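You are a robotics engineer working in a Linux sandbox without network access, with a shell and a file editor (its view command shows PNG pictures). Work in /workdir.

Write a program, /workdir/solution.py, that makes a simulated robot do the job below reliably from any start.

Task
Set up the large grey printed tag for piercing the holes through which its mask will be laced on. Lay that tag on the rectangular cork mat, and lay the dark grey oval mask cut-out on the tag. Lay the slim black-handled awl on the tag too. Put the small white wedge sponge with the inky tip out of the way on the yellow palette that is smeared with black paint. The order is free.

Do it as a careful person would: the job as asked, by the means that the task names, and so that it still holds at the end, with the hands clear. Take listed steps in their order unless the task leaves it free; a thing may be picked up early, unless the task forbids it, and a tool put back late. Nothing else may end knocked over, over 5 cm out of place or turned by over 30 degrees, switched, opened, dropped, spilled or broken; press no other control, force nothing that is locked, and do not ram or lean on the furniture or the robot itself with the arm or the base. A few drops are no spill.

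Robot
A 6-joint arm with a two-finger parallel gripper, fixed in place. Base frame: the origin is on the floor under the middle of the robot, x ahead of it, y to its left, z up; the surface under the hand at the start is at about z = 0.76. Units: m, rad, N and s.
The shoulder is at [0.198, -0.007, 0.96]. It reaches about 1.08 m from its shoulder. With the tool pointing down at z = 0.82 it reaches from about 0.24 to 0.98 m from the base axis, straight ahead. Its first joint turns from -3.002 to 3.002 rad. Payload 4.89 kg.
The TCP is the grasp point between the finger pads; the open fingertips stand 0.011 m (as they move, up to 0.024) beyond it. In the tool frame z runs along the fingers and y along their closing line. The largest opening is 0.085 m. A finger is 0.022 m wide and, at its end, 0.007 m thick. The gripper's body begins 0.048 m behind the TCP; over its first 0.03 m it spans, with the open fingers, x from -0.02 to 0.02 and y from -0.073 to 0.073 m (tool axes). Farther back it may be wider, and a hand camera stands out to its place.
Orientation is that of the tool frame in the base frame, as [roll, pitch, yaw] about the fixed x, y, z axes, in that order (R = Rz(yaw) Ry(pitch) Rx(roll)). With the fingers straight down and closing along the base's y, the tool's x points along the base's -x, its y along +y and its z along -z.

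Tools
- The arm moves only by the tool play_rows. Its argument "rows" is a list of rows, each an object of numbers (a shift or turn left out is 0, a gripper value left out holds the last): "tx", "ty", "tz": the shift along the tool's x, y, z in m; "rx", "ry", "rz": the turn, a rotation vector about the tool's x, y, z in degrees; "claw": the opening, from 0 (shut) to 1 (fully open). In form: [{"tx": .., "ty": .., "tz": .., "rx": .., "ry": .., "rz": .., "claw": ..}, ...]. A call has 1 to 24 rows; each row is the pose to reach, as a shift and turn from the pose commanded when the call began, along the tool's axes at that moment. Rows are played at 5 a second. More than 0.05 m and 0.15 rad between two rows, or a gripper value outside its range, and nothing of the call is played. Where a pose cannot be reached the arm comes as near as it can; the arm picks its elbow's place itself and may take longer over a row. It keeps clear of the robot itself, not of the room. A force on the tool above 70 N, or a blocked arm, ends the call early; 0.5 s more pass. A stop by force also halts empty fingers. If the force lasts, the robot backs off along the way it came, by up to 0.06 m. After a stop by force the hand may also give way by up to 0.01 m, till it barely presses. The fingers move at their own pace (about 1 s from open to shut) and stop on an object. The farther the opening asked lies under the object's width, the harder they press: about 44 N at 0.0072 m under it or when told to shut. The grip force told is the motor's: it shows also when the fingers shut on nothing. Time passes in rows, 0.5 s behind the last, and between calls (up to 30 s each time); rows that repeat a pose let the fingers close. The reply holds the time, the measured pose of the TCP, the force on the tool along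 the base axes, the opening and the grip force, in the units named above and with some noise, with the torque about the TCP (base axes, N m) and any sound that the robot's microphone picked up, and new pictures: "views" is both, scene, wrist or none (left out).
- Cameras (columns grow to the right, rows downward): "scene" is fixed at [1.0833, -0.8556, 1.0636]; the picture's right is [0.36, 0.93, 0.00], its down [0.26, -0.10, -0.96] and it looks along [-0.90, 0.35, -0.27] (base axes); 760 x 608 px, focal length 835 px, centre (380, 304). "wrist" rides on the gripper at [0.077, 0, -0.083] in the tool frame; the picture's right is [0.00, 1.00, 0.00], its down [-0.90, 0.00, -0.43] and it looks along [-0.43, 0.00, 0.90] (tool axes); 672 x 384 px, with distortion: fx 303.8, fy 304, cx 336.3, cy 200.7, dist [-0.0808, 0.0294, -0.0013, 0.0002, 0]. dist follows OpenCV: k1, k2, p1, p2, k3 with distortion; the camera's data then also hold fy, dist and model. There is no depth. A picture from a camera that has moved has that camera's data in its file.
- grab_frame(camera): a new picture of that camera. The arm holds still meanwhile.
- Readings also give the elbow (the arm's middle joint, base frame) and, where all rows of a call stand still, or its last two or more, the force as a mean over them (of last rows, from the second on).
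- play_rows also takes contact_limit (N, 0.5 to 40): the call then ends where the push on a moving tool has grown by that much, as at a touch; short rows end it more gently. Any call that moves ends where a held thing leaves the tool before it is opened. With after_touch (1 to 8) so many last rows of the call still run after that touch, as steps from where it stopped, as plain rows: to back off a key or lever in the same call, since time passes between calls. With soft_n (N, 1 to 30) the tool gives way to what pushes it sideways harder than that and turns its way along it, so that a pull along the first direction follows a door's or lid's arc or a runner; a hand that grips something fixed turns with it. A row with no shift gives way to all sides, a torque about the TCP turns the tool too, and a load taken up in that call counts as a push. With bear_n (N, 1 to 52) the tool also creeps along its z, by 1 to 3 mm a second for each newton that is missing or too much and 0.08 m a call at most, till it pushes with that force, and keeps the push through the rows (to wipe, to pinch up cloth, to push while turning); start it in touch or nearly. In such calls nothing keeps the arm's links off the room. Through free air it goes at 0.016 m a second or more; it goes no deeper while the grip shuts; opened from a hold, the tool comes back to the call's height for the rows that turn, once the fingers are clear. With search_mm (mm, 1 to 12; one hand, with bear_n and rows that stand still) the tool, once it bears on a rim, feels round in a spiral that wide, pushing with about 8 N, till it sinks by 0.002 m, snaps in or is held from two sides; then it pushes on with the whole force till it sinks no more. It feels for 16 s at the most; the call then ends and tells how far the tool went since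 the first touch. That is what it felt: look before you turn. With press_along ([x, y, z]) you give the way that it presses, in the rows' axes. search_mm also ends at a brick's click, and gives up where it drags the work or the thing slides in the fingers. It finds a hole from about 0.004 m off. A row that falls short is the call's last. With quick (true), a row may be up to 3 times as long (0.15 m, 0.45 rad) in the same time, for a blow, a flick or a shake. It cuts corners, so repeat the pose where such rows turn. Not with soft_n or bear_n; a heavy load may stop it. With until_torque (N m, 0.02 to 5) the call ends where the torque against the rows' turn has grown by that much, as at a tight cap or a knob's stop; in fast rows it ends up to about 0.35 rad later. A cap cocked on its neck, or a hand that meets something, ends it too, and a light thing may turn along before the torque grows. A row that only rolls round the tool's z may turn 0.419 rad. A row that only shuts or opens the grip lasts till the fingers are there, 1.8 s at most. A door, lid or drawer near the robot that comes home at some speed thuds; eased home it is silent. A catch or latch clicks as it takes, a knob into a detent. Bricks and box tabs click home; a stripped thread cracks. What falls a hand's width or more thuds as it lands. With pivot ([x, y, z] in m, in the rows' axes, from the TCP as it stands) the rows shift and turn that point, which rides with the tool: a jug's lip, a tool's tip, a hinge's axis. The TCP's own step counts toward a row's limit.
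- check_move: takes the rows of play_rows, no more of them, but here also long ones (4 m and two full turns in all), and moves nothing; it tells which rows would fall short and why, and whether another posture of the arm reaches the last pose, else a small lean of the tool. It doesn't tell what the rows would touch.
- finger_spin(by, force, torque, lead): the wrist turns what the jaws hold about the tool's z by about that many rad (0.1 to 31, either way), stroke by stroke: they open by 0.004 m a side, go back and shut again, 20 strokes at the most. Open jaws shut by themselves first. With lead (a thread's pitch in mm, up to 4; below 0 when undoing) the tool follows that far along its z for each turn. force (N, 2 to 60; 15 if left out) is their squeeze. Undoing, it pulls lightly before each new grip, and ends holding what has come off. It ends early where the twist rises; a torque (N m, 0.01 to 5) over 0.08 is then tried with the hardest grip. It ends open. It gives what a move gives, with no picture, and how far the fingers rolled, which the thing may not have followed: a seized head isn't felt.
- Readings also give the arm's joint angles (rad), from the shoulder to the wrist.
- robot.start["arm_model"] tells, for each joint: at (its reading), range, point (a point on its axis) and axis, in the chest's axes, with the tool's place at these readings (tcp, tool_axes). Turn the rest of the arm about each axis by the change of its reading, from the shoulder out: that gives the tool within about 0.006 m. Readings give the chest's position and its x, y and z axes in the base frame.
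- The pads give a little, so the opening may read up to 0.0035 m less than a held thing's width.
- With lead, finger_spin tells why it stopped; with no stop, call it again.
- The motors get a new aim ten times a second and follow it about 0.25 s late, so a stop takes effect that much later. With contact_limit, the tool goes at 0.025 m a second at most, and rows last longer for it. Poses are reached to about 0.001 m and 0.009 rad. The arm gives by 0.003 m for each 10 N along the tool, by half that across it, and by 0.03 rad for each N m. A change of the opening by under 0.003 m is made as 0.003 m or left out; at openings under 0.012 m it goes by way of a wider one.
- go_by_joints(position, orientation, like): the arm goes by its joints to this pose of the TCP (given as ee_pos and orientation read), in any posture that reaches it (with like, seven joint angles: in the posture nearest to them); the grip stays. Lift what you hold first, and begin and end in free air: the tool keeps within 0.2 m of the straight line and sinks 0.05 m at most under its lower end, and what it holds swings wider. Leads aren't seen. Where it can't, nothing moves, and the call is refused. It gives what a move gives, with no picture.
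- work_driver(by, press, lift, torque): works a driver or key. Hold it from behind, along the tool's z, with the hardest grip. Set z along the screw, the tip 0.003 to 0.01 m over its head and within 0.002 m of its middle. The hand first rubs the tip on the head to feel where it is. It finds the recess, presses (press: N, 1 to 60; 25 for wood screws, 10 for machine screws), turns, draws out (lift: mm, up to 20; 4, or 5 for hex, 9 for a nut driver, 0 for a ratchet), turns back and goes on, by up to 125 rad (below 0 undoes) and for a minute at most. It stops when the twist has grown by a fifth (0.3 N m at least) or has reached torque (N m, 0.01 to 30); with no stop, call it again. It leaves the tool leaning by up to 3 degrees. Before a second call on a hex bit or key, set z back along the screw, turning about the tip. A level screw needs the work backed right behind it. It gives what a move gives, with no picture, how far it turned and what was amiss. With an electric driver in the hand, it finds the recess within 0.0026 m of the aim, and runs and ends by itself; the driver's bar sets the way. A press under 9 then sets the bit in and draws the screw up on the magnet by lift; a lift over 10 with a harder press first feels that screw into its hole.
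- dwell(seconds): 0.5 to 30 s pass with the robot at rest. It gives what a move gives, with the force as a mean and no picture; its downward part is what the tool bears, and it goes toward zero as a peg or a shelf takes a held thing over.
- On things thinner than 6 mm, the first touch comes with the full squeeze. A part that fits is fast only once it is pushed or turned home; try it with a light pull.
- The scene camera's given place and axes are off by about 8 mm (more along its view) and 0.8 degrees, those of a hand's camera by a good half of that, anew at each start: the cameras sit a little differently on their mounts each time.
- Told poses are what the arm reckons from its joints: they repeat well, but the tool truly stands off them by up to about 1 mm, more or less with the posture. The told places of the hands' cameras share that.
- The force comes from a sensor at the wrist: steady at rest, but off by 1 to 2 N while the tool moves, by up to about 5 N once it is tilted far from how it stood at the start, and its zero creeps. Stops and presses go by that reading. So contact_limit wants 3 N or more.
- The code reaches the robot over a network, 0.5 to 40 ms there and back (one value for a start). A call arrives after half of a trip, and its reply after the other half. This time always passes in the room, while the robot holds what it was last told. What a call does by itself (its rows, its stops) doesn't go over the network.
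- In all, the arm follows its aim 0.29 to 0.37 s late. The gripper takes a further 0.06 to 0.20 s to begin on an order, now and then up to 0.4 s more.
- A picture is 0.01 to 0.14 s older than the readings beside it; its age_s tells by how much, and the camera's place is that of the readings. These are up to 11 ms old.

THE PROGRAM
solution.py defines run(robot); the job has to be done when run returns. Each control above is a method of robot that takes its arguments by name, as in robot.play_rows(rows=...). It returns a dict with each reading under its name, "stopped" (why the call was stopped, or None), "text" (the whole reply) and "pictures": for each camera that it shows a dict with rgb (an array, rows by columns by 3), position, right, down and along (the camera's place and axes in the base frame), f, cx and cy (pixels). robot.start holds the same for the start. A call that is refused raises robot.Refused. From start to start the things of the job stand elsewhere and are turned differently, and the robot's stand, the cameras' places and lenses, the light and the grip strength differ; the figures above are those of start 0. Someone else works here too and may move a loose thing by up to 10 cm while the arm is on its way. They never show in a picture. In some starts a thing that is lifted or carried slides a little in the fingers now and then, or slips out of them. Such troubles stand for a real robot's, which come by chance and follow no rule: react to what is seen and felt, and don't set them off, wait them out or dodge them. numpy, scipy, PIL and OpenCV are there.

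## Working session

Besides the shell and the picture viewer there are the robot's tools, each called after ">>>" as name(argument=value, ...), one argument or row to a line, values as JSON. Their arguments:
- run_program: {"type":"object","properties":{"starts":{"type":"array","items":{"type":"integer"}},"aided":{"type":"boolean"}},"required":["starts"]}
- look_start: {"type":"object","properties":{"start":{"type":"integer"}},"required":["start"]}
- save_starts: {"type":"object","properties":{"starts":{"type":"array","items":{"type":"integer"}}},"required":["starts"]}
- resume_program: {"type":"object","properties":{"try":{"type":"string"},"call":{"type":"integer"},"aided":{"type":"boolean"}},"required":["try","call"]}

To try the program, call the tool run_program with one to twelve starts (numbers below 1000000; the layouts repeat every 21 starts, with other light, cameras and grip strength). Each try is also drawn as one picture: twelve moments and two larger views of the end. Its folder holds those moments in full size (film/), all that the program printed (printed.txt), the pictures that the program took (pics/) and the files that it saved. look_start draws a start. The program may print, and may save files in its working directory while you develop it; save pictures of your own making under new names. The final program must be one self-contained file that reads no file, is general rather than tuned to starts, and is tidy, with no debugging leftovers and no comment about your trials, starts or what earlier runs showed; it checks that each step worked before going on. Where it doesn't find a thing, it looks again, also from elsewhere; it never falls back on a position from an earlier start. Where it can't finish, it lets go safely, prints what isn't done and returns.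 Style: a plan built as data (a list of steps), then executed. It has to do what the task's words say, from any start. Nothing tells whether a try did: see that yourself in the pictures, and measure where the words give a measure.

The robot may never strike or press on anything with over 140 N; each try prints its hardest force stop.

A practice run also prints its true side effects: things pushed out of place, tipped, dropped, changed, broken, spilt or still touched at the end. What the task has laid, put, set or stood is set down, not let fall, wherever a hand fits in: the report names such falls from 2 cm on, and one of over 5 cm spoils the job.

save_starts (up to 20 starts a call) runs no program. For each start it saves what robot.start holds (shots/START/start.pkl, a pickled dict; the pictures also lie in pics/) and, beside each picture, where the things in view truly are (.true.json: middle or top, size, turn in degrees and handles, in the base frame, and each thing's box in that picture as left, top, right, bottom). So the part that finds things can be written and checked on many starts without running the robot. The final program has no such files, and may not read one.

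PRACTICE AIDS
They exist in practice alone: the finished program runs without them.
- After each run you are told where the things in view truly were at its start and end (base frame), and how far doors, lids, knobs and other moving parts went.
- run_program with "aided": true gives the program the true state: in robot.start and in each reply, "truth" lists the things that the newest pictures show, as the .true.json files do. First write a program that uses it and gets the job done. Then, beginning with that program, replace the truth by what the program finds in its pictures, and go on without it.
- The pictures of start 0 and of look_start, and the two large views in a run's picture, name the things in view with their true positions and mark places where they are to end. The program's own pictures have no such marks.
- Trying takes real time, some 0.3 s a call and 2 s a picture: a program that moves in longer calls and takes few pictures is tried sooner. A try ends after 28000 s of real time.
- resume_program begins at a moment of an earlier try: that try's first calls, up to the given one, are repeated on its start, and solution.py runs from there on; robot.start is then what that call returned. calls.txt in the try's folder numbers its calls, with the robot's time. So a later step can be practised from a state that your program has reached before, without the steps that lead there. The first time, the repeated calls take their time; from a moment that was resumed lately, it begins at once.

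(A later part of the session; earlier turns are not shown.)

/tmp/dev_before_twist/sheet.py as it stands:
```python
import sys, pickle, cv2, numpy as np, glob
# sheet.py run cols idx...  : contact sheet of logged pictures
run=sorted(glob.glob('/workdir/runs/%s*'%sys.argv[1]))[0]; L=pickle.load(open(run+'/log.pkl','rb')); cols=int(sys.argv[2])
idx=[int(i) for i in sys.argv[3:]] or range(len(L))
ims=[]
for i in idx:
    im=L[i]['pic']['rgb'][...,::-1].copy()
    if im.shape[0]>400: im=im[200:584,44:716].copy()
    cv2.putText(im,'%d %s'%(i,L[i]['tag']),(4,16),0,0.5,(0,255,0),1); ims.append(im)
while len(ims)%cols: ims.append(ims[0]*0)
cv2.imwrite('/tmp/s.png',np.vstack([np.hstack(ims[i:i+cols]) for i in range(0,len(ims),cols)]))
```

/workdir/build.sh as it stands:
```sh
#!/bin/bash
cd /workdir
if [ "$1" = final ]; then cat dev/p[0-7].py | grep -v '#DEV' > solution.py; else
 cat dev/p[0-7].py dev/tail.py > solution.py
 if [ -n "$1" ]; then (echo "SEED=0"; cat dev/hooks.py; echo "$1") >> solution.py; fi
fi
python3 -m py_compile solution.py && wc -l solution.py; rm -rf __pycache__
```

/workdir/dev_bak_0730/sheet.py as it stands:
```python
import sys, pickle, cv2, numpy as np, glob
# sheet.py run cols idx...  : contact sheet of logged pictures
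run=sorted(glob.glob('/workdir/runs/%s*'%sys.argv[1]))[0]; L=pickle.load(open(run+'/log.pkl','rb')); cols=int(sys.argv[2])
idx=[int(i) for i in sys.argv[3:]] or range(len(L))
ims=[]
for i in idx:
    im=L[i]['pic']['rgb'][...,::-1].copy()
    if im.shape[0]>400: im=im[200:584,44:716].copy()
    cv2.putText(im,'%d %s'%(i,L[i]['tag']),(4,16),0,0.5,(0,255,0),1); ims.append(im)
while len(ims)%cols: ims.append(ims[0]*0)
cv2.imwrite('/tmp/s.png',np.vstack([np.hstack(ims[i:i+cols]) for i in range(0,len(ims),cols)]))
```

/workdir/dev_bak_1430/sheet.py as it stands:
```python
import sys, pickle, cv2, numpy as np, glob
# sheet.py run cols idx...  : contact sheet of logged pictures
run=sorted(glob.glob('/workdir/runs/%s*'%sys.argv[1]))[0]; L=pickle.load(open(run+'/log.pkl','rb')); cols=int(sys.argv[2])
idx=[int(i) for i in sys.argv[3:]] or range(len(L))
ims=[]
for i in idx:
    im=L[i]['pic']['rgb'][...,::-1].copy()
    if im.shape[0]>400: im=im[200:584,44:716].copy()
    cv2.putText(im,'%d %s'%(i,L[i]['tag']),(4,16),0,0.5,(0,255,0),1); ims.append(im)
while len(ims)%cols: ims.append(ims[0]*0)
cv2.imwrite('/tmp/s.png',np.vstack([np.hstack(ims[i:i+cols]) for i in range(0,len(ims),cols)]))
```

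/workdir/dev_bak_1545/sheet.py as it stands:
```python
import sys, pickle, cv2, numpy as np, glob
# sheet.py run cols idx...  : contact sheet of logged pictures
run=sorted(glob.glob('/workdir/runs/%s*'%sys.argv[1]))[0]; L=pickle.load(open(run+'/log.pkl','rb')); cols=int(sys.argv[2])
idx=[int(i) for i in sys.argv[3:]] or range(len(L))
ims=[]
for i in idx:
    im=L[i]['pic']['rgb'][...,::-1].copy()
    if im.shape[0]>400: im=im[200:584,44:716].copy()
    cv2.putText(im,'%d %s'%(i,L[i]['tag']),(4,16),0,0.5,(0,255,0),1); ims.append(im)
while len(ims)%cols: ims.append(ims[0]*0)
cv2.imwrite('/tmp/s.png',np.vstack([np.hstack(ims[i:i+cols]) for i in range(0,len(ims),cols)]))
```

View /workdir/runs/063_start261/film.png

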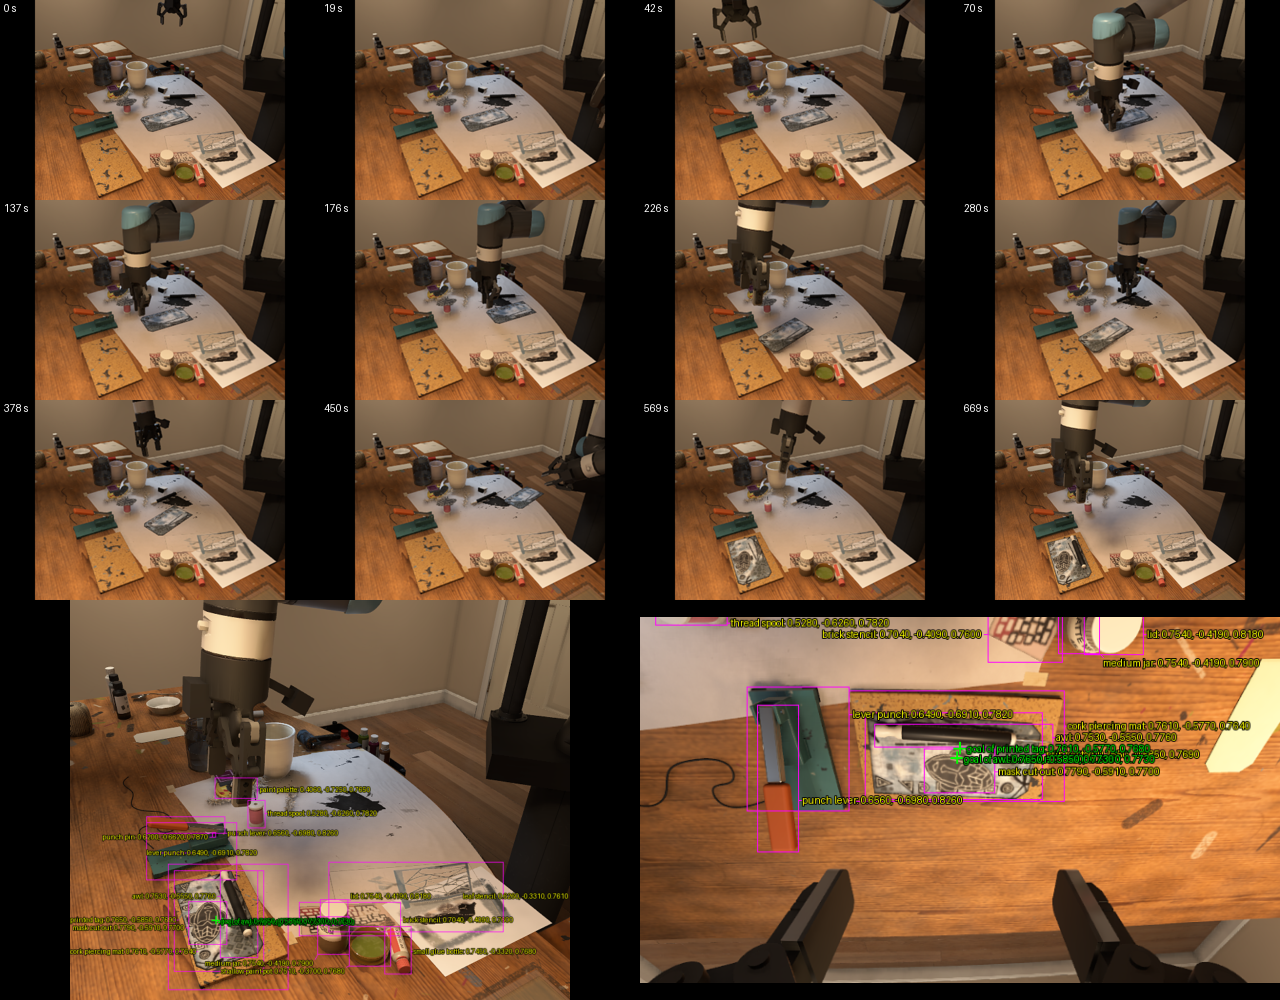

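```bash
cd /workdir; grep "wedge sponge" runs/063_start261/out.txt | tail -2 | cut -c1-120; grep -n "" runs/063_start259/out.txt | sed -n '/TROUBLE test/,/== lay the mask/p' | cut -c1-140 | head -70; cat dev/sheet.py; for n in 256 258 260; do echo "#### $n"; sed -n '/TROUBLE/,/== lay the mask/p' runs/063_start$n/out.txt | grep -v "pic \|push F\|survey\|confirm\|spot"  | cut -c1-130 | head -24; done
```

```text
     [moved call 233] wedge sponge [ 0.336 -0.553  0.767] -> [ 0.401 -0.717  0.799] None None
     [moved call 240] wedge sponge [ 0.401 -0.717  0.799] -> [ 0.403 -0.716  0.775] None None
61:TROUBLE test: the held thing left the tool
62:     [moved call 103] printed tag [ 0.28  -0.369  0.761] -> [ 0.529 -0.583  0.766] -90.0 3
63:  pic 31
64:  spot mat 0.77 [ 0.6655 -0.6158  0.7596] 45 err 1mm
65:  pic 32
66:  spot tag 0.63 [ 0.5281 -0.5834  0.7596] 0 err 1mm
67:  spot mat 0.77 [ 0.6655 -0.6158  0.7596] 45 err 1mm
68:  spot tag 0.63 [ 0.5281 -0.5834  0.7596] 0 err 1mm
69:shove room 0.0140 cost 0.0330 misfit 0.160 angle -45 length 0.098 F 2.5
70:  pic 33
71:confirm tag 0.96
72:   push F 1.5 z 0.7842
73:   push F 4.2 z 0.7853
74:   push F 5.9 z 0.7858
75:     [moved call 116] printed tag [ 0.529 -0.583  0.766] -> [ 0.594 -0.608  0.767] -92.0 4
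76:     [moved call 116] cork piercing mat [ 0.665 -0.615  0.768] -> [ 0.694 -0.619  0.768] -128.0 None
77:  pic 34
78:  spot mat 0.62 [ 0.6943 -0.619   0.7596] 51 err 0mm
79:  spot tag 0.62 [ 0.5958 -0.6057  0.7596] 179 err 3mm
80:  pic 35
81:  spot tag 0.65 [ 0.5938 -0.6085  0.7596] 178 err 1mm
82:shove room 0.0126 cost 0.0246 misfit 0.135 angle -53 length 0.098 F 2.5
83:  pic 36
84:confirm tag 0.92
85:   push F 0.2 z 0.7840
86:   push F 2.8 z 0.7843
87:   push F 2.8 z 0.7841
88:     [moved call 133] printed tag [ 0.594 -0.608  0.767] -> [ 0.667 -0.601  0.769] -74.0 0
89:  pic 37
90:  spot mat 0.52 [ 0.6943 -0.619   0.7596] 52 err 0mm
91:  spot tag 0.78 [ 0.6676 -0.6     0.7676] 16 err 1mm
92:shove room 0.0140 cost 0.0080 misfit 0.070 angle -37 length 0.086 F 0.0
93:  pic 38
94:confirm tag 0.84
95:   push F -0.6 z 0.7866
96:   push F -1.2 z 0.7864
97:   push F -0.5 z 0.7867
98:     [moved call 147] printed tag [ 0.667 -0.601  0.769] -> [ 0.688 -0.63   0.769] -48.0 0
99:  pic 39
100:  spot mat 0.68 [ 0.6943 -0.6202  0.7596] 52 err 1mm
101:  pic 40
102:  spot tag 0.76 [ 0.6876 -0.6296  0.7676] 43 err 1mm
103:  spot mat 0.68 [ 0.6943 -0.6202  0.7596] 52 err 1mm
104:  spot tag 0.76 [ 0.6876 -0.6296  0.7676] 43 err 1mm
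105:overhang tag -0.0048
106:== lay the mask on the tag  t=423.0
import cv2,numpy as np,glob,os,sys
run=glob.glob('/workdir/runs/'+sys.argv[1]+'*')[0]; want=[int(a) for a in sys.argv[2:]]
G=[int(l.split()[0]) for l in open(run+'/calls.txt') if 'grab_frame' in l]
F=sorted(glob.glob(run+'/pics/*_wrist.png'))[1:]
assert len(G)==len(F),(len(G),len(F))
ims=[]
for c,f in zip(G,F):
    if c in want:
        im=cv2.imread(f); im=cv2.resize(im,None,fx=0.85,fy=0.85,interpolation=cv2.INTER_AREA); cv2.putText(im,str(c),(5,25),0,0.9,(0,255,0),2); ims.append(im)
while len(ims)%3: ims.append(ims[0]*0)
cv2.imwrite('/tmp/t.png',np.vstack([np.hstack(ims[i:i+3]) for i in range(0,len(ims),3)]))
#### 256
TROUBLE test: the held thing left the tool
     [moved call 86] printed tag [ 0.279 -0.369  0.761] -> [ 0.563 -0.571  0.766] -103.0 3
shove room 0.0140 cost 0.0298 misfit 0.148 angle -58 length 0.098 F 2.5
     [moved call 99] printed tag [ 0.563 -0.571  0.766] -> [ 0.627 -0.571  0.769] -79.0 5
shove room 0.0140 cost 0.0063 misfit 0.082 angle -33 length 0.098 F 2.5
     [moved call 114] printed tag [ 0.627 -0.571  0.769] -> [ 0.659 -0.608  0.769] -46.0 0
overhang tag -0.0042
== lay the mask on the tag  t=313.0
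#### 258
TROUBLE test: the held thing left the tool
     [moved call 86] printed tag [ 0.312 -0.331  0.761] -> [ 0.527 -0.535  0.761] -101.0 0
slide cost 4.1 effort 3.4 extra 0.00 to [ 0.226 -0.386] twist -40 stretches 3 F 6.0
plan awl room 0.0140 cost 0.0295 grip cost 0.0000
took awl 0.0139 26.2
     [moved call 97] awl [ 0.196 -0.468  0.767] -> [ 0.196 -0.468  0.795] 32.0 1
hold: end 0.049 [0.10000000149011612, 0.10000000149011612, 0.20000000298023224, 0.10000000149011612, 0.20000000298023224, 0.200000
travel [ 0.427 -0.323  0.811] late 1.0 lift 0.00 aside 0.00 room 0.025
over awl 0.0139 26.1
touch dz 0.0001 [-0.7, -0.2, 0.1]
     [moved call 105] awl [ 0.196 -0.468  0.795] -> [ 0.437 -0.324  0.767] -2.0 9
slide cost 4.1 effort 3.4 extra 0.00 to [ 0.226 -0.386] twist -40 stretches 3 F 6.0
     [moved call 120] printed tag [ 0.527 -0.535  0.761] -> [ 0.435 -0.491  0.761] -109.0 0
slide cost 2.5 effort 2.5 extra 0.00 to [ 0.256 -0.36 ] twist -20 stretches 2 F 6.0
     [moved call 135] printed tag [ 0.435 -0.491  0.761] -> [ 0.356 -0.435  0.761] -116.0 0
slide cost 1.9 effort 1.9 extra 0.00 to [ 0.286 -0.338] twist -20 stretches 1 F 6.0
plan awl room 0.0140 cost 0.0120 grip cost 0.0000
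took awl 0.0137 25.4
     [moved call 144] awl [ 0.437 -0.324  0.767] -> [ 0.437 -0.324  0.795] -3.0 9
hold: end 0.050 [0.10000000149011612, 0.0, 0.0, 0.20000000298023224, 0.20000000298023224, 0.10000000149011612, 0.20000000298023224
travel [ 0.518 -0.503  0.811] late 1.0 lift 0.00 aside 0.00 room 0.025
over awl 0.0137 25.9
touch dz 0.0003 [-0.7, 0.3, 0.6]
     [moved call 152] awl [ 0.437 -0.324  0.795] -> [ 0.521 -0.512  0.767] -73.0 9
#### 260
TROUBLE stopped in row 10: the held thing left the tool; the commanded pose is now the measured one
     [moved call 117] printed tag [ 0.311 -0.397  0.761] -> [ 0.405 -0.485  0.761] -123.0 0
slide cost 1.7 effort 1.7 extra 0.00 to [ 0.317 -0.378] twist 0 stretches 2 F 6.0
     [moved call 132] printed tag [ 0.405 -0.485  0.761] -> [ 0.365 -0.436  0.761] -123.0 0
slide cost 0.3 effort 0.3 extra 0.00 to [ 0.311 -0.401] twist 0 stretches 1 F 3.5
     [moved call 143] printed tag [ 0.365 -0.436  0.761] -> [ 0.311 -0.4    0.761] -123.0 0
plan tag room 0.0140 cost 0.0025 bite 237 -0.049 -1 lay -45
took tag 0.0011 28.7
travel [ 0.678 -0.623  0.857] late 5.0 lift 0.00 aside -0.04 room 0.026
over tag 0.0011 28.0
     [moved call 152] printed tag [ 0.311 -0.4    0.761] -> [ 0.741 -0.624  0.823] -53.0 42
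touch dz 0.0019 [-0.3, -0.2, 1.1]
     [moved call 160] printed tag [ 0.741 -0.624  0.823] -> [ 0.737 -0.625  0.769] -47.0 0
overhang tag -0.0061
== lay the mask on the tag  t=445.1
```

```bash
cd /workdir; cp -r dev dev_bak_2130; rm -rf dev_bak_2130/cache; ./build.sh "DROP={'mask':(0.2,0.95),'awl':(0.3,1.0),'sponge':(0.3,1.0)}"
```

```text
1880 solution.py
```

>>> run_program(
  starts=[262,263,264,265,266,267],
  aided=true,
)

```text
start 262: the program ran to its end; ended at 744 s after 277 calls; force stops 0; side effects: none; picture: runs/064_start262/film.png
truly, at the start (base frame, m): printed tag middle [0.455, -0.482, 0.761], turned -137.0 degrees; cork piercing mat top [0.7, -0.58, 0.768], turned -135.0 degrees; mask cut-out middle [0.46, -0.629, 0.804], turned -135.0 degrees; awl middle [0.212, -0.438, 0.767], turned -101.0 degrees; wedge sponge middle [0.265, -0.553, 0.767]; paint palette middle [0.336, -0.726, 0.765], turned -135.0 degrees; short eyelash yarn middle [0.362, -0.593, 0.761]; coffee mug middle [0.258, -0.677, 0.81], turned -127.0 degrees; ink roller middle [0.076, -0.612, 0.77], turned -135.0 degrees; rubber roller middle [0.108, -0.644, 0.777], turned to -0.0 degrees (shut 0.0, open 360.0); thread spool middle [0.46, -0.629, 0.782], turned -135.0 degrees; cord offcut middle [0.374, -0.666, 0.761]; leaf stencil middle [0.555, -0.331, 0.761], its own corners [[0.565, -0.197, 0.761], [0.448, -0.25, 0.761], [0.545, -0.464, 0.76], [0.661, -0.412, 0.761]], 100% lying open; long eyelash yarn middle [0.373, -0.697, 0.761]; plastic spatula middle [0.274, -0.73, 0.764], turned -135.0 degrees; computer mouse middle [0.141, -0.725, 0.773], turned -135.0 degrees
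truly, at the end (base frame, m): printed tag middle [0.702, -0.583, 0.769], turned -44.0 degrees; cork piercing mat top [0.7, -0.58, 0.768], turned -135.0 degrees; mask cut-out middle [0.706, -0.599, 0.77], turned 173.0 degrees; awl middle [0.673, -0.569, 0.776], turned -134.0 degrees; wedge sponge middle [0.339, -0.717, 0.775]; paint palette middle [0.336, -0.726, 0.765], turned -135.0 degrees; lid middle [0.683, -0.419, 0.818], turned 15.0 degrees; cork piercing mat middle [0.7, -0.58, 0.764], turned -135.0 degrees; medium jar middle [0.683, -0.419, 0.79], turned 15.0 degrees; punch lever middle [0.585, -0.698, 0.826], turned to -0.0 degrees (shut 0.0, open 24.0); brick stencil middle [0.633, -0.409, 0.76], its own corners [[0.633, -0.335, 0.76], [0.582, -0.355, 0.76], [0.633, -0.483, 0.76], [0.684, -0.463, 0.76]], 100% lying open; shallow paint pot middle [0.68, -0.37, 0.768], turned -135.0 degrees; punch pin middle [0.549, -0.663, 0.787], slid to -0.0 (shut 0.0, open 0.006); small glue bottle middle [0.674, -0.332, 0.768], turned -66.0 degrees; lever punch middle [0.578, -0.692, 0.782], turned -135.0 degrees; blank tag middle [0.894, -0.329, 0.761], turned -135.0 degrees
truly, parts that move: rubber roller turns from 0 (shut) to 360 (open) degrees: -0 at the start, -0 to -0 on the way, -0 at the end; punch pin slides from 0 (shut) to 6 (open) mm: -0 at the start, -0 to -0 on the way, -0 at the end; binder clip handle turns from 0 (shut) to 32 (open) degrees: -0 at the start, -0 to -0 on the way, -0 at the end; punch lever turns from 0 (shut) to 24 (open) degrees: -0 at the start, -0 to -0 on the way, -0 at the end
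Setback while trying to lay the mask on the tag: test: the held thing left the tool
Setback while trying to lay the awl on the tag: test: the held thing left the tool
Setback while trying to lay the sponge on the palette: test: the held thing left the tool
Setback while trying to lay the sponge on the palette: the sponge is no longer in the fingers

start 263: the program ran to its end; ended at 1685 s after 523 calls; force stops 0; side effects: none; picture: runs/064_start263/film.png
truly, at the start (base frame, m): printed tag middle [0.526, -0.552, 0.761], turned -137.0 degrees; cork piercing mat top [0.771, -0.65, 0.768], turned -135.0 degrees; mask cut-out middle [0.53, -0.7, 0.804], turned -135.0 degrees; awl middle [0.287, -0.574, 0.767], turned -116.0 degrees; wedge sponge middle [0.336, -0.623, 0.767]; paint palette middle [0.406, -0.796, 0.765], turned -135.0 degrees; ink roller middle [0.147, -0.682, 0.77], turned -135.0 degrees; rubber roller middle [0.179, -0.714, 0.777], turned to -0.0 degrees (shut 0.0, open 360.0); coffee mug middle [0.329, -0.747, 0.81], turned -127.0 degrees; computer mouse middle [0.212, -0.796, 0.773], turned -135.0 degrees; plastic cup middle [0.289, -0.856, 0.797], turned -135.0 degrees; plastic spatula middle [0.345, -0.801, 0.764], turned -135.0 degrees; short eyelash yarn middle [0.433, -0.664, 0.761]; plastic card middle [0.398, -0.823, 0.767], turned -135.0 degrees; rinse jar middle [0.351, -0.894, 0.813], turned -135.0 degrees; long eyelash yarn middle [0.444, -0.768, 0.761]
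truly, at the end (base frame, m): printed tag middle [0.748, -0.655, 0.769], turned -44.0 degrees; cork piercing mat top [0.772, -0.651, 0.768], turned -135.0 degrees; mask cut-out middle [0.756, -0.666, 0.77], turned 133.0 degrees; awl middle [0.609, -0.519, 0.767], turned 46.0 degrees; wedge sponge middle [0.41, -0.788, 0.775]; paint palette middle [0.406, -0.796, 0.765], turned -135.0 degrees; coffee mug middle [0.329, -0.747, 0.81], turned -127.0 degrees; plastic spatula middle [0.345, -0.801, 0.764], turned -135.0 degrees; plastic cup middle [0.289, -0.856, 0.797], turned -135.0 degrees; rinse jar middle [0.351, -0.894, 0.813], turned -135.0 degrees; plastic card middle [0.398, -0.823, 0.767], turned -135.0 degrees; long eyelash yarn middle [0.444, -0.768, 0.761]; cord offcut middle [0.445, -0.736, 0.761]; short eyelash yarn middle [0.434, -0.663, 0.761]; computer mouse middle [0.212, -0.796, 0.773], turned -135.0 degrees; thread spool middle [0.528, -0.697, 0.782], turned -135.0 degrees
truly, parts that move: rubber roller turns from 0 (shut) to 360 (open) degrees: -0 at the start, -0 to -0 on the way, -0 at the end; binder clip handle turns from 0 (shut) to 32 (open) degrees: -0 at the start, -0 to -0 on the way, -0 at the end; punch lever turns from 0 (shut) to 24 (open) degrees: -0 at the start, -0 to -0 on the way, -0 at the end; punch pin slides from 0 (shut) to 6 (open) mm: -0 at the start, -0 to -0 on the way, -0 at the end
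Setback while trying to lay the tag on the mat: test: the held thing left the tool
Setback while trying to lay the mask on the tag: test: the held thing left the tool
Setback while trying to lay the mask on the tag: the mask has been moved
Setback while trying to lay the sponge on the palette: test: the held thing left the tool
Setback while trying to lay the sponge on the palette: the sponge is no longer in the fingers
Not done: lay the awl on the tag (it sticks out by 0.127 m).

start 264: the program ran to its end; ended at 994 s after 358 calls; force stops 0; side effects: none; picture: runs/064_start264/film.png
truly, at the start (base frame, m): printed tag middle [0.42, -0.517, 0.761], turned -137.0 degrees; cork piercing mat top [0.665, -0.615, 0.768], turned -135.0 degrees; mask cut-out middle [0.424, -0.665, 0.804], turned -135.0 degrees; awl middle [0.272, -0.498, 0.767], turned 114.0 degrees; wedge sponge middle [0.23, -0.588, 0.767]; paint palette middle [0.3, -0.761, 0.765], turned -135.0 degrees; short eyelash yarn middle [0.327, -0.628, 0.761]; thread spool middle [0.424, -0.665, 0.782], turned -135.0 degrees; coffee mug middle [0.223, -0.712, 0.81], turned -127.0 degrees; cord offcut middle [0.339, -0.701, 0.761]; long eyelash yarn middle [0.338, -0.733, 0.761]; punch pin middle [0.514, -0.698, 0.787], slid to -0.0 (shut 0.0, open 0.006); plastic card middle [0.292, -0.788, 0.767], turned -135.0 degrees; punch lever middle [0.55, -0.733, 0.826], turned to -0.0 degrees (shut 0.0, open 24.0); plastic spatula middle [0.238, -0.765, 0.764], turned -135.0 degrees; leaf stencil middle [0.52, -0.366, 0.761], its own corners [[0.53, -0.233, 0.761], [0.413, -0.285, 0.761], [0.509, -0.499, 0.76], [0.626, -0.447, 0.761]], 100% lying open
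truly, at the end (base frame, m): printed tag middle [0.667, -0.624, 0.769], turned -49.0 degrees; cork piercing mat top [0.666, -0.615, 0.768], turned -135.0 degrees; mask cut-out middle [0.683, -0.637, 0.77], turned -41.0 degrees; awl middle [0.658, -0.597, 0.776], turned 42.0 degrees; wedge sponge middle [0.308, -0.752, 0.775]; paint palette middle [0.3, -0.761, 0.765], turned -135.0 degrees; punch lever middle [0.55, -0.733, 0.826], turned to -0.0 degrees (shut 0.0, open 24.0); punch pin middle [0.514, -0.698, 0.787], slid to -0.0 (shut 0.0, open 0.006); cork piercing mat middle [0.666, -0.615, 0.764], turned -135.0 degrees; lever punch middle [0.543, -0.727, 0.782], turned -135.0 degrees; lid middle [0.648, -0.454, 0.818], turned 15.0 degrees; thread spool middle [0.422, -0.663, 0.782], turned -135.0 degrees; medium jar middle [0.648, -0.454, 0.79], turned 15.0 degrees; brick stencil middle [0.598, -0.444, 0.76], its own corners [[0.597, -0.37, 0.76], [0.546, -0.391, 0.76], [0.598, -0.519, 0.76], [0.649, -0.498, 0.76]], 100% lying open; shallow paint pot middle [0.645, -0.405, 0.768], turned -135.0 degrees; small glue bottle middle [0.639, -0.368, 0.768], turned -66.0 degrees
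truly, parts that move: punch pin slides from 0 (shut) to 6 (open) mm: -0 at the start, -0 to -0 on the way, -0 at the end; punch lever turns from 0 (shut) to 24 (open) degrees: -0 at the start, -0 to -0 on the way, -0 at the end; rubber roller turns from 0 (shut) to 360 (open) degrees: -0 at the start, -0 to -0 on the way, -0 at the end; binder clip handle turns from 0 (shut) to 32 (open) degrees: -0 at the start, -0 to -0 on the way, -0 at the end
Setback while trying to lay the tag on the mat: test: the held thing left the tool
Setback while trying to lay the mask on the tag: test: the held thing left the tool
Setback while trying to lay the mask on the tag: stopped in row 10: the held thing left the tool; the commanded pose is now the measured one
Setback while trying to lay the sponge on the palette: test: the held thing left the tool
Setback while trying to lay the sponge on the palette: the sponge is no longer in the fingers

start 265: the program ran to its end; ended at 755 s after 290 calls; force stops 0; side effects: none; picture: runs/064_start265/film.png
truly, at the start (base frame, m): printed tag middle [0.491, -0.517, 0.761], turned -137.0 degrees; cork piercing mat top [0.736, -0.615, 0.768], turned -135.0 degrees; mask cut-out middle [0.495, -0.665, 0.804], turned -135.0 degrees; awl middle [0.258, -0.486, 0.767], turned -44.0 degrees; wedge sponge middle [0.301, -0.588, 0.767]; paint palette middle [0.371, -0.761, 0.765], turned -135.0 degrees; ink roller middle [0.112, -0.647, 0.77], turned -135.0 degrees; rubber roller middle [0.144, -0.679, 0.777], turned to -0.0 degrees (shut 0.0, open 360.0); coffee mug middle [0.293, -0.712, 0.81], turned -127.0 degrees; computer mouse middle [0.177, -0.76, 0.773], turned -135.0 degrees; short eyelash yarn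 middle [0.398, -0.628, 0.761]; plastic spatula middle [0.309, -0.765, 0.764], turned -135.0 degrees; plastic cup middle [0.253, -0.821, 0.797], turned -135.0 degrees
truly, at the end (base frame, m): printed tag middle [0.74, -0.62, 0.769], turned -43.0 degrees; cork piercing mat top [0.736, -0.616, 0.768], turned -135.0 degrees; mask cut-out middle [0.759, -0.624, 0.77], turned -50.0 degrees; awl middle [0.726, -0.595, 0.776], turned 47.0 degrees; wedge sponge middle [0.374, -0.753, 0.775]; paint palette middle [0.371, -0.761, 0.765], turned -135.0 degrees; lid middle [0.718, -0.454, 0.818], turned 15.0 degrees; cork piercing mat middle [0.736, -0.616, 0.764], turned -135.0 degrees; punch lever middle [0.62, -0.733, 0.826], turned to -0.0 degrees (shut 0.0, open 24.0); medium jar middle [0.718, -0.454, 0.79], turned 15.0 degrees; lever punch middle [0.614, -0.727, 0.782], turned -135.0 degrees; brick stencil middle [0.668, -0.444, 0.76], its own corners [[0.668, -0.37, 0.76], [0.617, -0.391, 0.76], [0.669, -0.519, 0.76], [0.72, -0.498, 0.76]], 100% lying open; shallow paint pot middle [0.716, -0.405, 0.768], turned -135.0 degrees; thread spool middle [0.493, -0.662, 0.782], turned -135.0 degrees; small glue bottle middle [0.709, -0.368, 0.768], turned -66.0 degrees; leaf stencil middle [0.59, -0.366, 0.761], its own corners [[0.6, -0.233, 0.761], [0.484, -0.285, 0.761], [0.58, -0.499, 0.76], [0.697, -0.447, 0.761]], 100% lying open
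truly, parts that move: rubber roller turns from 0 (shut) to 360 (open) degrees: -0 at the start, -0 to -0 on the way, -0 at the end; binder clip handle turns from 0 (shut) to 32 (open) degrees: -0 at the start, -0 to -0 on the way, -0 at the end; punch lever turns from 0 (shut) to 24 (open) degrees: -0 at the start, -0 to -0 on the way, -0 at the end; punch pin slides from 0 (shut) to 6 (open) mm: -0 at the start, -0 to -0 on the way, -0 at the end
Setback while trying to lay the mask on the tag: test: the held thing left the tool
Setback while trying to lay the awl on the tag: test: the held thing left the tool
Setback while trying to lay the sponge on the palette: test: the held thing left the tool
Setback while trying to lay the sponge on the palette: the sponge is no longer in the fingers

start 266: the program ran to its end; ended at 545 s after 194 calls; force stops 0; side effects: none; picture: runs/064_start266/film.png
truly, at the start (base frame, m): printed tag middle [0.42, -0.517, 0.761], turned -137.0 degrees; cork piercing mat top [0.665, -0.615, 0.768], turned -135.0 degrees; mask cut-out middle [0.424, -0.665, 0.804], turned -135.0 degrees; awl middle [0.18, -0.483, 0.767], turned -108.0 degrees; wedge sponge middle [0.23, -0.588, 0.767]; paint palette middle [0.3, -0.761, 0.765], turned -135.0 degrees; leaf stencil middle [0.52, -0.366, 0.761], its own corners [[0.53, -0.233, 0.761], [0.413, -0.285, 0.761], [0.509, -0.499, 0.76], [0.626, -0.447, 0.761]], 100% lying open; painted sheet middle [0.537, -0.284, 0.76], its own corners [[0.517, -0.165, 0.76], [0.418, -0.264, 0.76], [0.558, -0.404, 0.761], [0.657, -0.305, 0.76]], 100% lying open; lid middle [0.648, -0.454, 0.818], turned 15.0 degrees; small glue bottle middle [0.639, -0.368, 0.768],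 turned -66.0 degrees; brick stencil middle [0.598, -0.444, 0.76], its own corners [[0.597, -0.37, 0.76], [0.546, -0.391, 0.76], [0.598, -0.519, 0.76], [0.649, -0.498, 0.76]], 100% lying open; shallow paint pot middle [0.645, -0.405, 0.768], turned -135.0 degrees; medium jar middle [0.648, -0.454, 0.79], turned 15.0 degrees; gel plate middle [0.735, -0.212, 0.766], turned -135.0 degrees; short eyelash yarn middle [0.327, -0.628, 0.761]; thread spool middle [0.424, -0.665, 0.782], turned -135.0 degrees
truly, at the end (base frame, m): printed tag middle [0.665, -0.626, 0.769], turned -50.0 degrees; cork piercing mat top [0.666, -0.615, 0.768], turned -135.0 degrees; mask cut-out middle [0.653, -0.624, 0.77], turned -69.0 degrees; awl middle [0.679, -0.655, 0.776], turned -139.0 degrees; wedge sponge middle [0.318, -0.756, 0.775]; paint palette middle [0.3, -0.761, 0.765], turned -135.0 degrees; punch lever middle [0.55, -0.733, 0.826], turned to -0.0 degrees (shut 0.0, open 24.0); punch pin middle [0.514, -0.698, 0.787], slid to -0.0 (shut 0.0, open 0.006); cork piercing mat middle [0.666, -0.615, 0.764], turned -135.0 degrees; lever punch middle [0.543, -0.727, 0.782], turned -135.0 degrees; lid middle [0.648, -0.454, 0.818], turned 15.0 degrees; thread spool middle [0.422, -0.662, 0.782], turned -135.0 degrees; medium jar middle [0.648, -0.454, 0.79], turned 15.0 degrees; brick stencil middle [0.598, -0.444, 0.76], its own corners [[0.597, -0.37, 0.76], [0.546, -0.391, 0.76], [0.598, -0.519, 0.76], [0.649, -0.498, 0.76]], 100% lying open; shallow paint pot middle [0.645, -0.405, 0.768], turned -135.0 degrees; small glue bottle middle [0.639, -0.368, 0.768], turned -66.0 degrees
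truly, parts that move: rubber roller turns from 0 (shut) to 360 (open) degrees: -0 at the start, -0 to -0 on the way, -0 at the end; punch pin slides from 0 (shut) to 6 (open) mm: -0 at the start, -0 to -0 on the way, -0 at the end; punch lever turns from 0 (shut) to 24 (open) degrees: -0 at the start, -0 to -0 on the way, -0 at the end; binder clip handle turns from 0 (shut) to 32 (open) degrees: -0 at the start, -0 to -0 on the way, -0 at the end
Setback while trying to lay the tag on the mat: test: the held thing left the tool
Setback while trying to lay the mask on the tag: test: the held thing left the tool
Setback while trying to lay the sponge on the palette: test: the held thing left the tool
Setback while trying to lay the sponge on the palette: the sponge is no longer in the fingers

start 267: the program ran to its end; ended at 674 s after 264 calls; force stops 0; side effects: none; picture: runs/064_start267/film.png
truly, at the start (base frame, m): printed tag middle [0.491, -0.588, 0.761], turned -137.0 degrees; cork piercing mat top [0.736, -0.686, 0.768], turned -135.0 degrees; mask cut-out middle [0.495, -0.735, 0.804], turned -135.0 degrees; awl middle [0.19, -0.608, 0.767], turned -157.0 degrees; wedge sponge middle [0.301, -0.659, 0.767]; paint palette middle [0.371, -0.832, 0.765], turned -135.0 degrees; ink roller middle [0.112, -0.718, 0.77], turned -135.0 degrees; rubber roller middle [0.144, -0.75, 0.777], turned to -0.0 degrees (shut 0.0, open 360.0); coffee mug middle [0.293, -0.783, 0.81], turned -127.0 degrees; short eyelash yarn middle [0.398, -0.699, 0.761]
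truly, at the end (base frame, m): printed tag middle [0.74, -0.689, 0.769], turned -43.0 degrees; cork piercing mat top [0.736, -0.686, 0.768], turned -135.0 degrees; mask cut-out middle [0.751, -0.703, 0.77], turned 126.0 degrees; awl middle [0.713, -0.679, 0.776], turned -132.0 degrees; wedge sponge middle [0.373, -0.822, 0.775]; paint palette middle [0.371, -0.832, 0.765], turned -135.0 degrees; punch lever middle [0.62, -0.804, 0.826], turned to -0.0 degrees (shut 0.0, open 24.0); punch pin middle [0.585, -0.769, 0.787], slid to -0.0 (shut 0.0, open 0.006); cork piercing mat middle [0.736, -0.686, 0.764], turned -135.0 degrees; lever punch middle [0.614, -0.797, 0.782], turned -135.0 degrees; lid middle [0.718, -0.525, 0.818], turned 15.0 degrees; thread spool middle [0.493, -0.733, 0.782], turned -135.0 degrees; medium jar middle [0.718, -0.525, 0.79], turned 15.0 degrees; brick stencil middle [0.668, -0.515, 0.76], its own corners [[0.668, -0.441, 0.76], [0.617, -0.461, 0.76], [0.669, -0.589, 0.76], [0.72, -0.569, 0.76]], 100% lying open; shallow paint pot middle [0.716, -0.476, 0.768], turned -135.0 degrees; small glue bottle middle [0.709, -0.438, 0.768], turned -66.0 degrees
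truly, parts that move: rubber roller turns from 0 (shut) to 360 (open) degrees: -0 at the start, -0 to -0 on the way, -0 at the end; binder clip handle turns from 0 (shut) to 32 (open) degrees: -0 at the start, -0 to -0 on the way, -0 at the end; punch lever turns from 0 (shut) to 24 (open) degrees: -0 at the start, -0 to -0 on the way, -0 at the end; punch pin slides from 0 (shut) to 6 (open) mm: -0 at the start, -0 to -0 on the way, -0 at the end
Setback while trying to lay the mask on the tag: test: the held thing left the tool
Setback while trying to lay the awl on the tag: test: the held thing left the tool
Setback while trying to lay the sponge on the palette: test: the held thing left the tool
Setback while trying to lay the sponge on the palette: the sponge is no longer in the fingers
```

```bash
cd /workdir; grep -v "pic \|push F\|confirm\|hold:" runs/064_start263/out.txt | cut -c1-140 | sed -n '/== lay the mask/,$p' | grep -v "spot \(mat\|tag\)" | head -150
```

```text
== lay the mask on the tag  t=365.9
  spot mask 0.92 [ 0.5305 -0.6987  0.8044] -45 err 1mm
plan mask room 0.0140 cost 0.0137 bite 315 0 1 lay -103
took mask 0.0008 23.3
TEST drop at 0.81
travel [ 0.788 -0.631  0.85 ] late 1.0 lift 0.02 aside 0.06 room 0.025
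TROUBLE test: the held thing left the tool
     [moved call 149] mask cut-out [ 0.53  -0.7    0.804] -> [ 0.726 -0.611  0.768] 177.0 15
  spot mask 0.70 [ 0.7261 -0.6097  0.7594] -96 err 1mm
  spot mask 0.59 [ 0.7269 -0.6101  0.7674] -91 err 1mm
slide cost 14.3 effort 3.5 extra 1.00 to [ 0.345 -0.406] twist 20 stretches 4 F 6.0
  spot awl 0.86 [ 0.2665 -0.5964  0.7594] -116 err 11mm
  spot sponge 0.68 [ 0.3292 -0.6204  0.7594] -17 err 7mm
     [moved call 166] printed tag [ 0.773 -0.652  0.769] -> [ 0.724 -0.638  0.769] -42.0 0
     [moved call 166] mask cut-out [ 0.726 -0.611  0.768] -> [ 0.674 -0.597  0.766] 178.0 11
  spot mask 0.75 [ 0.6755 -0.5965  0.7594] -92 err 2mm
  spot mask 0.72 [ 0.6739 -0.596   0.7664] -94 err 1mm
slide cost 5.0 effort 2.8 extra 1.80 to [ 0.375 -0.384] twist 0 stretches 4 F 6.0
  spot awl 0.88 [ 0.2658 -0.5964  0.7594] -118 err 11mm
TROUBLE the mask has been moved
  spot mask 0.71 [ 0.6752 -0.5933  0.7594] -93 err 4mm
slide cost 5.2 effort 2.8 extra 2.00 to [ 0.405 -0.364] twist 0 stretches 4 F 6.0
  spot awl 0.86 [ 0.2665 -0.5964  0.7594] -116 err 11mm
     [moved call 194] mask cut-out [ 0.674 -0.597  0.766] -> [ 0.599 -0.595  0.761] 177.0 0
  spot mask 0.84 [ 0.5994 -0.5946  0.7594] -93 err 1mm
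  spot mask 0.88 [ 0.5994 -0.5953  0.7604] -93 err 0mm
slide cost 2.7 effort 2.5 extra 0.00 to [ 0.375 -0.384] twist 0 stretches 3 F 6.0
  spot awl 0.88 [ 0.2665 -0.5964  0.7594] -118 err 11mm
     [moved call 209] mask cut-out [ 0.599 -0.595  0.761] -> [ 0.532 -0.532  0.761] 178.0 0
  spot mask 0.86 [ 0.5321 -0.5313  0.7594] -92 err 1mm
slide cost 2.0 effort 2.0 extra 0.00 to [ 0.405 -0.364] twist 0 stretches 2 F 6.0
  spot awl 0.89 [ 0.2665 -0.5964  0.7594] -118 err 11mm
     [moved call 222] mask cut-out [ 0.532 -0.532  0.761] -> [ 0.478 -0.459  0.761] -180.0 0
  spot mask 0.86 [ 0.4779 -0.4585  0.7594] -89 err 0mm
  spot mask 0.87 [ 0.478  -0.4592  0.7604] -90 err 0mm
slide cost 1.6 effort 1.6 extra 0.00 to [ 0.405 -0.364] twist 0 stretches 1 F 6.0
  spot awl 0.90 [ 0.2665 -0.5964  0.7594] -118 err 11mm
     [moved call 237] mask cut-out [ 0.478 -0.459  0.761] -> [ 0.413 -0.375  0.761] 179.0 0
  spot mask 0.99 [ 0.4128 -0.3748  0.7594] -91 err 0mm
  spot mask 1.00 [ 0.4134 -0.3748  0.7604] -90 err 0mm
slide cost 0.1 effort 0.1 extra 0.00 to [ 0.414 -0.36 ] twist 0 stretches 1 F 3.5
     [moved call 250] mask cut-out [ 0.413 -0.375  0.761] -> [ 0.414 -0.365  0.761] 174.0 0
  spot mask 1.00 [ 0.4139 -0.3646  0.7594] -96 err 0mm
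  spot mask 1.00 [ 0.4141 -0.3646  0.7614] -95 err 0mm
slide cost 0.1 effort 0.1 extra 0.00 to [ 0.405 -0.364] twist 0 stretches 1 F 6.0
     [moved call 263] mask cut-out [ 0.414 -0.365  0.761] -> [ 0.405 -0.364  0.761] 174.0 0
  spot mask 1.00 [ 0.405  -0.3628  0.7594] -96 err 1mm
plan mask room 0.0140 cost 0.0210 bite 376 0.023 1 lay -18
took mask 0.0008 23.0
travel [ 0.724 -0.617  0.831] late 1.0 lift 0.00 aside -0.06 room 0.026
over mask 0.0008 23.1
     [moved call 272] mask cut-out [ 0.405 -0.364  0.761] -> [ 0.737 -0.648  0.812] 134.0 42
touch dz 0.0001 [-0.9, -3.4, 2.3]
     [moved call 279] mask cut-out [ 0.737 -0.648  0.812] -> [ 0.736 -0.651  0.77 ] 134.0 0
  spot mask 0.89 [ 0.7361 -0.6507  0.7684] -136 err 0mm
overhang mask -0.0087
== lay the awl on the tag  t=827.2
  spot awl 0.84 [ 0.2665 -0.5964  0.7594] -118 err 11mm
plan awl room 0.0140 cost 0.0022 grip cost 0.0000
took awl 0.0137 30.4
     [moved call 289] awl [ 0.261 -0.606  0.767] -> [ 0.261 -0.605  0.795] -118.0 45
travel [ 0.703 -0.619  0.819] late 1.0 lift 0.06 aside 0.06 room 0.007
over awl 0.0137 29.8
     [moved call 292] awl [ 0.261 -0.605  0.795] -> [ 0.696 -0.628  0.802] -132.0 45
touch dz 0.0004 [-0.2, -0.5, 0.5]
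     [moved call 300] awl [ 0.696 -0.628  0.802] -> [ 0.597 -0.538  0.767] -134.0 25
  spot awl 0.61 [ 0.6043 -0.5295  0.7594] 44 err 11mm
  spot awl 0.91 [ 0.6043 -0.5303  0.7594] -134 err 11mm
overhang awl 0.1207
  spot awl 0.91 [ 0.6043 -0.5304  0.7594] -134 err 11mm
plan awl room 0.0140 cost 0.0022 grip cost 0.0000
took awl 0.0137 29.3
     [moved call 310] awl [ 0.597 -0.538  0.767] -> [ 0.598 -0.538  0.795] -134.0 27
travel [ 0.703 -0.619  0.819] late 1.0 lift 0.04 aside -0.04 room 0.007
over awl 0.0137 30.3
     [moved call 312] awl [ 0.598 -0.538  0.795] -> [ 0.696 -0.627  0.801] -132.0 27
touch dz -0.0005 [0.7, -0.1, 0.5]
     [moved call 320] awl [ 0.696 -0.627  0.801] -> [ 0.599 -0.539  0.767] -135.0 9
  spot awl 0.62 [ 0.6052 -0.5311  0.7594] 43 err 10mm
  spot awl 0.91 [ 0.606  -0.5311  0.7594] -134 err 11mm
overhang awl 0.1189
  spot awl 0.90 [ 0.606  -0.5304  0.7594] -135 err 11mm
plan awl room 0.0140 cost 0.0022 grip cost 0.0000
took awl 0.0137 29.6
     [moved call 330] awl [ 0.599 -0.539  0.767] -> [ 0.599 -0.539  0.795] -135.0 9
travel [ 0.703 -0.619  0.819] late 1.0 lift 0.04 aside -0.06 room 0.007
over awl 0.0137 29.5
     [moved call 333] awl [ 0.599 -0.539  0.795] -> [ 0.708 -0.613  0.801] 48.0 9
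touch dz 0.0000 [-0.3, 0.4, 0.1]
     [moved call 340] awl [ 0.708 -0.613  0.801] -> [ 0.598 -0.512  0.767] 45.0 169
  spot awl 0.05 [ 0.6326 -0.7242  0.7594] 17 err 215mm
  spot awl 0.32 [ 0.7311 -0.4761  0.7594] -83 err 138mm
  spot awl 0.76 [ 0.5889 -0.5202  0.7594] 44 err 12mm
  spot awl 0.91 [ 0.5911 -0.5187  0.7594] 45 err 10mm
overhang awl 0.1393
  spot awl 0.91 [ 0.5911 -0.5187  0.7594] 45 err 10mm
plan awl room 0.0140 cost 0.0040 grip cost 0.0000
took awl 0.0137 29.9
     [moved call 353] awl [ 0.598 -0.512  0.767] -> [ 0.598 -0.513  0.796] 45.0 170
travel [ 0.703 -0.62   0.819] late 1.0 lift 0.04 aside -0.04 room 0.006
over awl 0.0137 29.0
     [moved call 355] awl [ 0.598 -0.513  0.796] -> [ 0.71  -0.614  0.802] 47.0 170
touch dz -0.0003 [0.1, -0.4, -0.7]
     [moved call 362] awl [ 0.71  -0.614  0.802] -> [ 0.601 -0.514  0.767] 45.0 34
  spot awl 0.05 [ 0.6311 -0.7248  0.7594] 17 err 213mm
  spot awl 0.08 [ 0.631  -0.7274  0.7594] 18 err 216mm
  spot awl 0.79 [ 0.5955 -0.519   0.7594] 44 err 7mm
  spot awl 0.91 [ 0.594  -0.5213  0.7594] 45 err 10mm
overhang awl 0.1357
  spot awl 0.91 [ 0.594  -0.5213  0.7594] 45 err 10mm
plan awl room 0.0140 cost 0.0040 grip cost 0.0000
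took awl 0.0141 29.2
     [moved call 375] awl [ 0.601 -0.514  0.767] -> [ 0.601 -0.514  0.796] 45.0 34
travel [ 0.704 -0.619  0.819] late 1.0 lift 0.04 aside -0.04 room 0.007
over awl 0.0141 29.9
     [moved call 377] awl [ 0.601 -0.514  0.796] -> [ 0.711 -0.611  0.801] 48.0 34
touch dz 0.0005 [0.5, 0.2, 0.0]
     [moved call 384] awl [ 0.711 -0.611  0.801] -> [ 0.609 -0.519  0.767] 47.0 8
  spot awl 0.79 [ 0.6026 -0.526   0.7594] 46 err 9mm
  spot awl 0.88 [ 0.6018 -0.526   0.7594] 46 err 10mm
overhang awl 0.1264
  spot awl 0.88 [ 0.6018 -0.526   0.7594] 46 err 10mm
plan awl room 0.0140 cost 0.0030 grip cost 0.0000
took awl 0.0137 29.7
     [moved call 393] awl [ 0.609 -0.519  0.767] -> [ 0.609 -0.519  0.796] 46.0 8
travel [ 0.704 -0.619  0.819] late 1.0 lift 0.04 aside -0.04 room 0.007
over awl 0.0137 29.5
     [moved call 395] awl [ 0.609 -0.519  0.796] -> [ 0.711 -0.613  0.801] 48.0 8
touch dz -0.0002 [0.3, 0.0, 0.8]
     [moved call 402] awl [ 0.711 -0.613  0.801] -> [ 0.602 -0.515  0.767] 46.0 131
  spot awl 0.05 [ 0.6326 -0.7247  0.7594] 17 err 212mm
  spot awl 0.31 [ 0.7304 -0.4757  0.7594] -83 err 134mm
  spot awl 0.76 [ 0.5939 -0.5231  0.7594] 45 err 11mm
  spot awl 0.90 [ 0.5954 -0.5216  0.7594] 46 err 9mm
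overhang awl 0.134
  spot awl 0.90 [ 0.5954 -0.5216  0.7594] 46 err 9mm
plan awl room 0.0140 cost 0.0040 grip cost 0.0000
took awl 0.0141 29.4
     [moved call 415] awl [ 0.602 -0.515  0.767] -> [ 0.602 -0.515  0.796] 46.0 127
travel [ 0.703 -0.619  0.819] late 1.0 lift 0.04 aside -0.04 room 0.006
over awl 0.0141 29.7
     [moved call 417] awl [ 0.602 -0.515  0.796] -> [ 0.71  -0.612  0.802] 48.0 127
touch dz -0.0006 [-0.7, -0.5, 0.2]
     [moved call 424] awl [ 0.71  -0.612  0.802] -> [ 0.601 -0.513  0.767] 45.0 81
  spot awl 0.05 [ 0.6326 -0.7253  0.7594] 17 err 215mm
  spot awl 0.09 [ 0.6317 -0.726   0.7594] 15 err 215mm
  spot awl 0.79 [ 0.5956 -0.5186  0.7594] 43 err 8mm
  spot awl 0.91 [ 0.5941 -0.5201  0.7594] 45 err 10mm
overhang awl 0.1373
  spot awl 0.91 [ 0.5941 -0.5201  0.7594] 45 err 10mm
```

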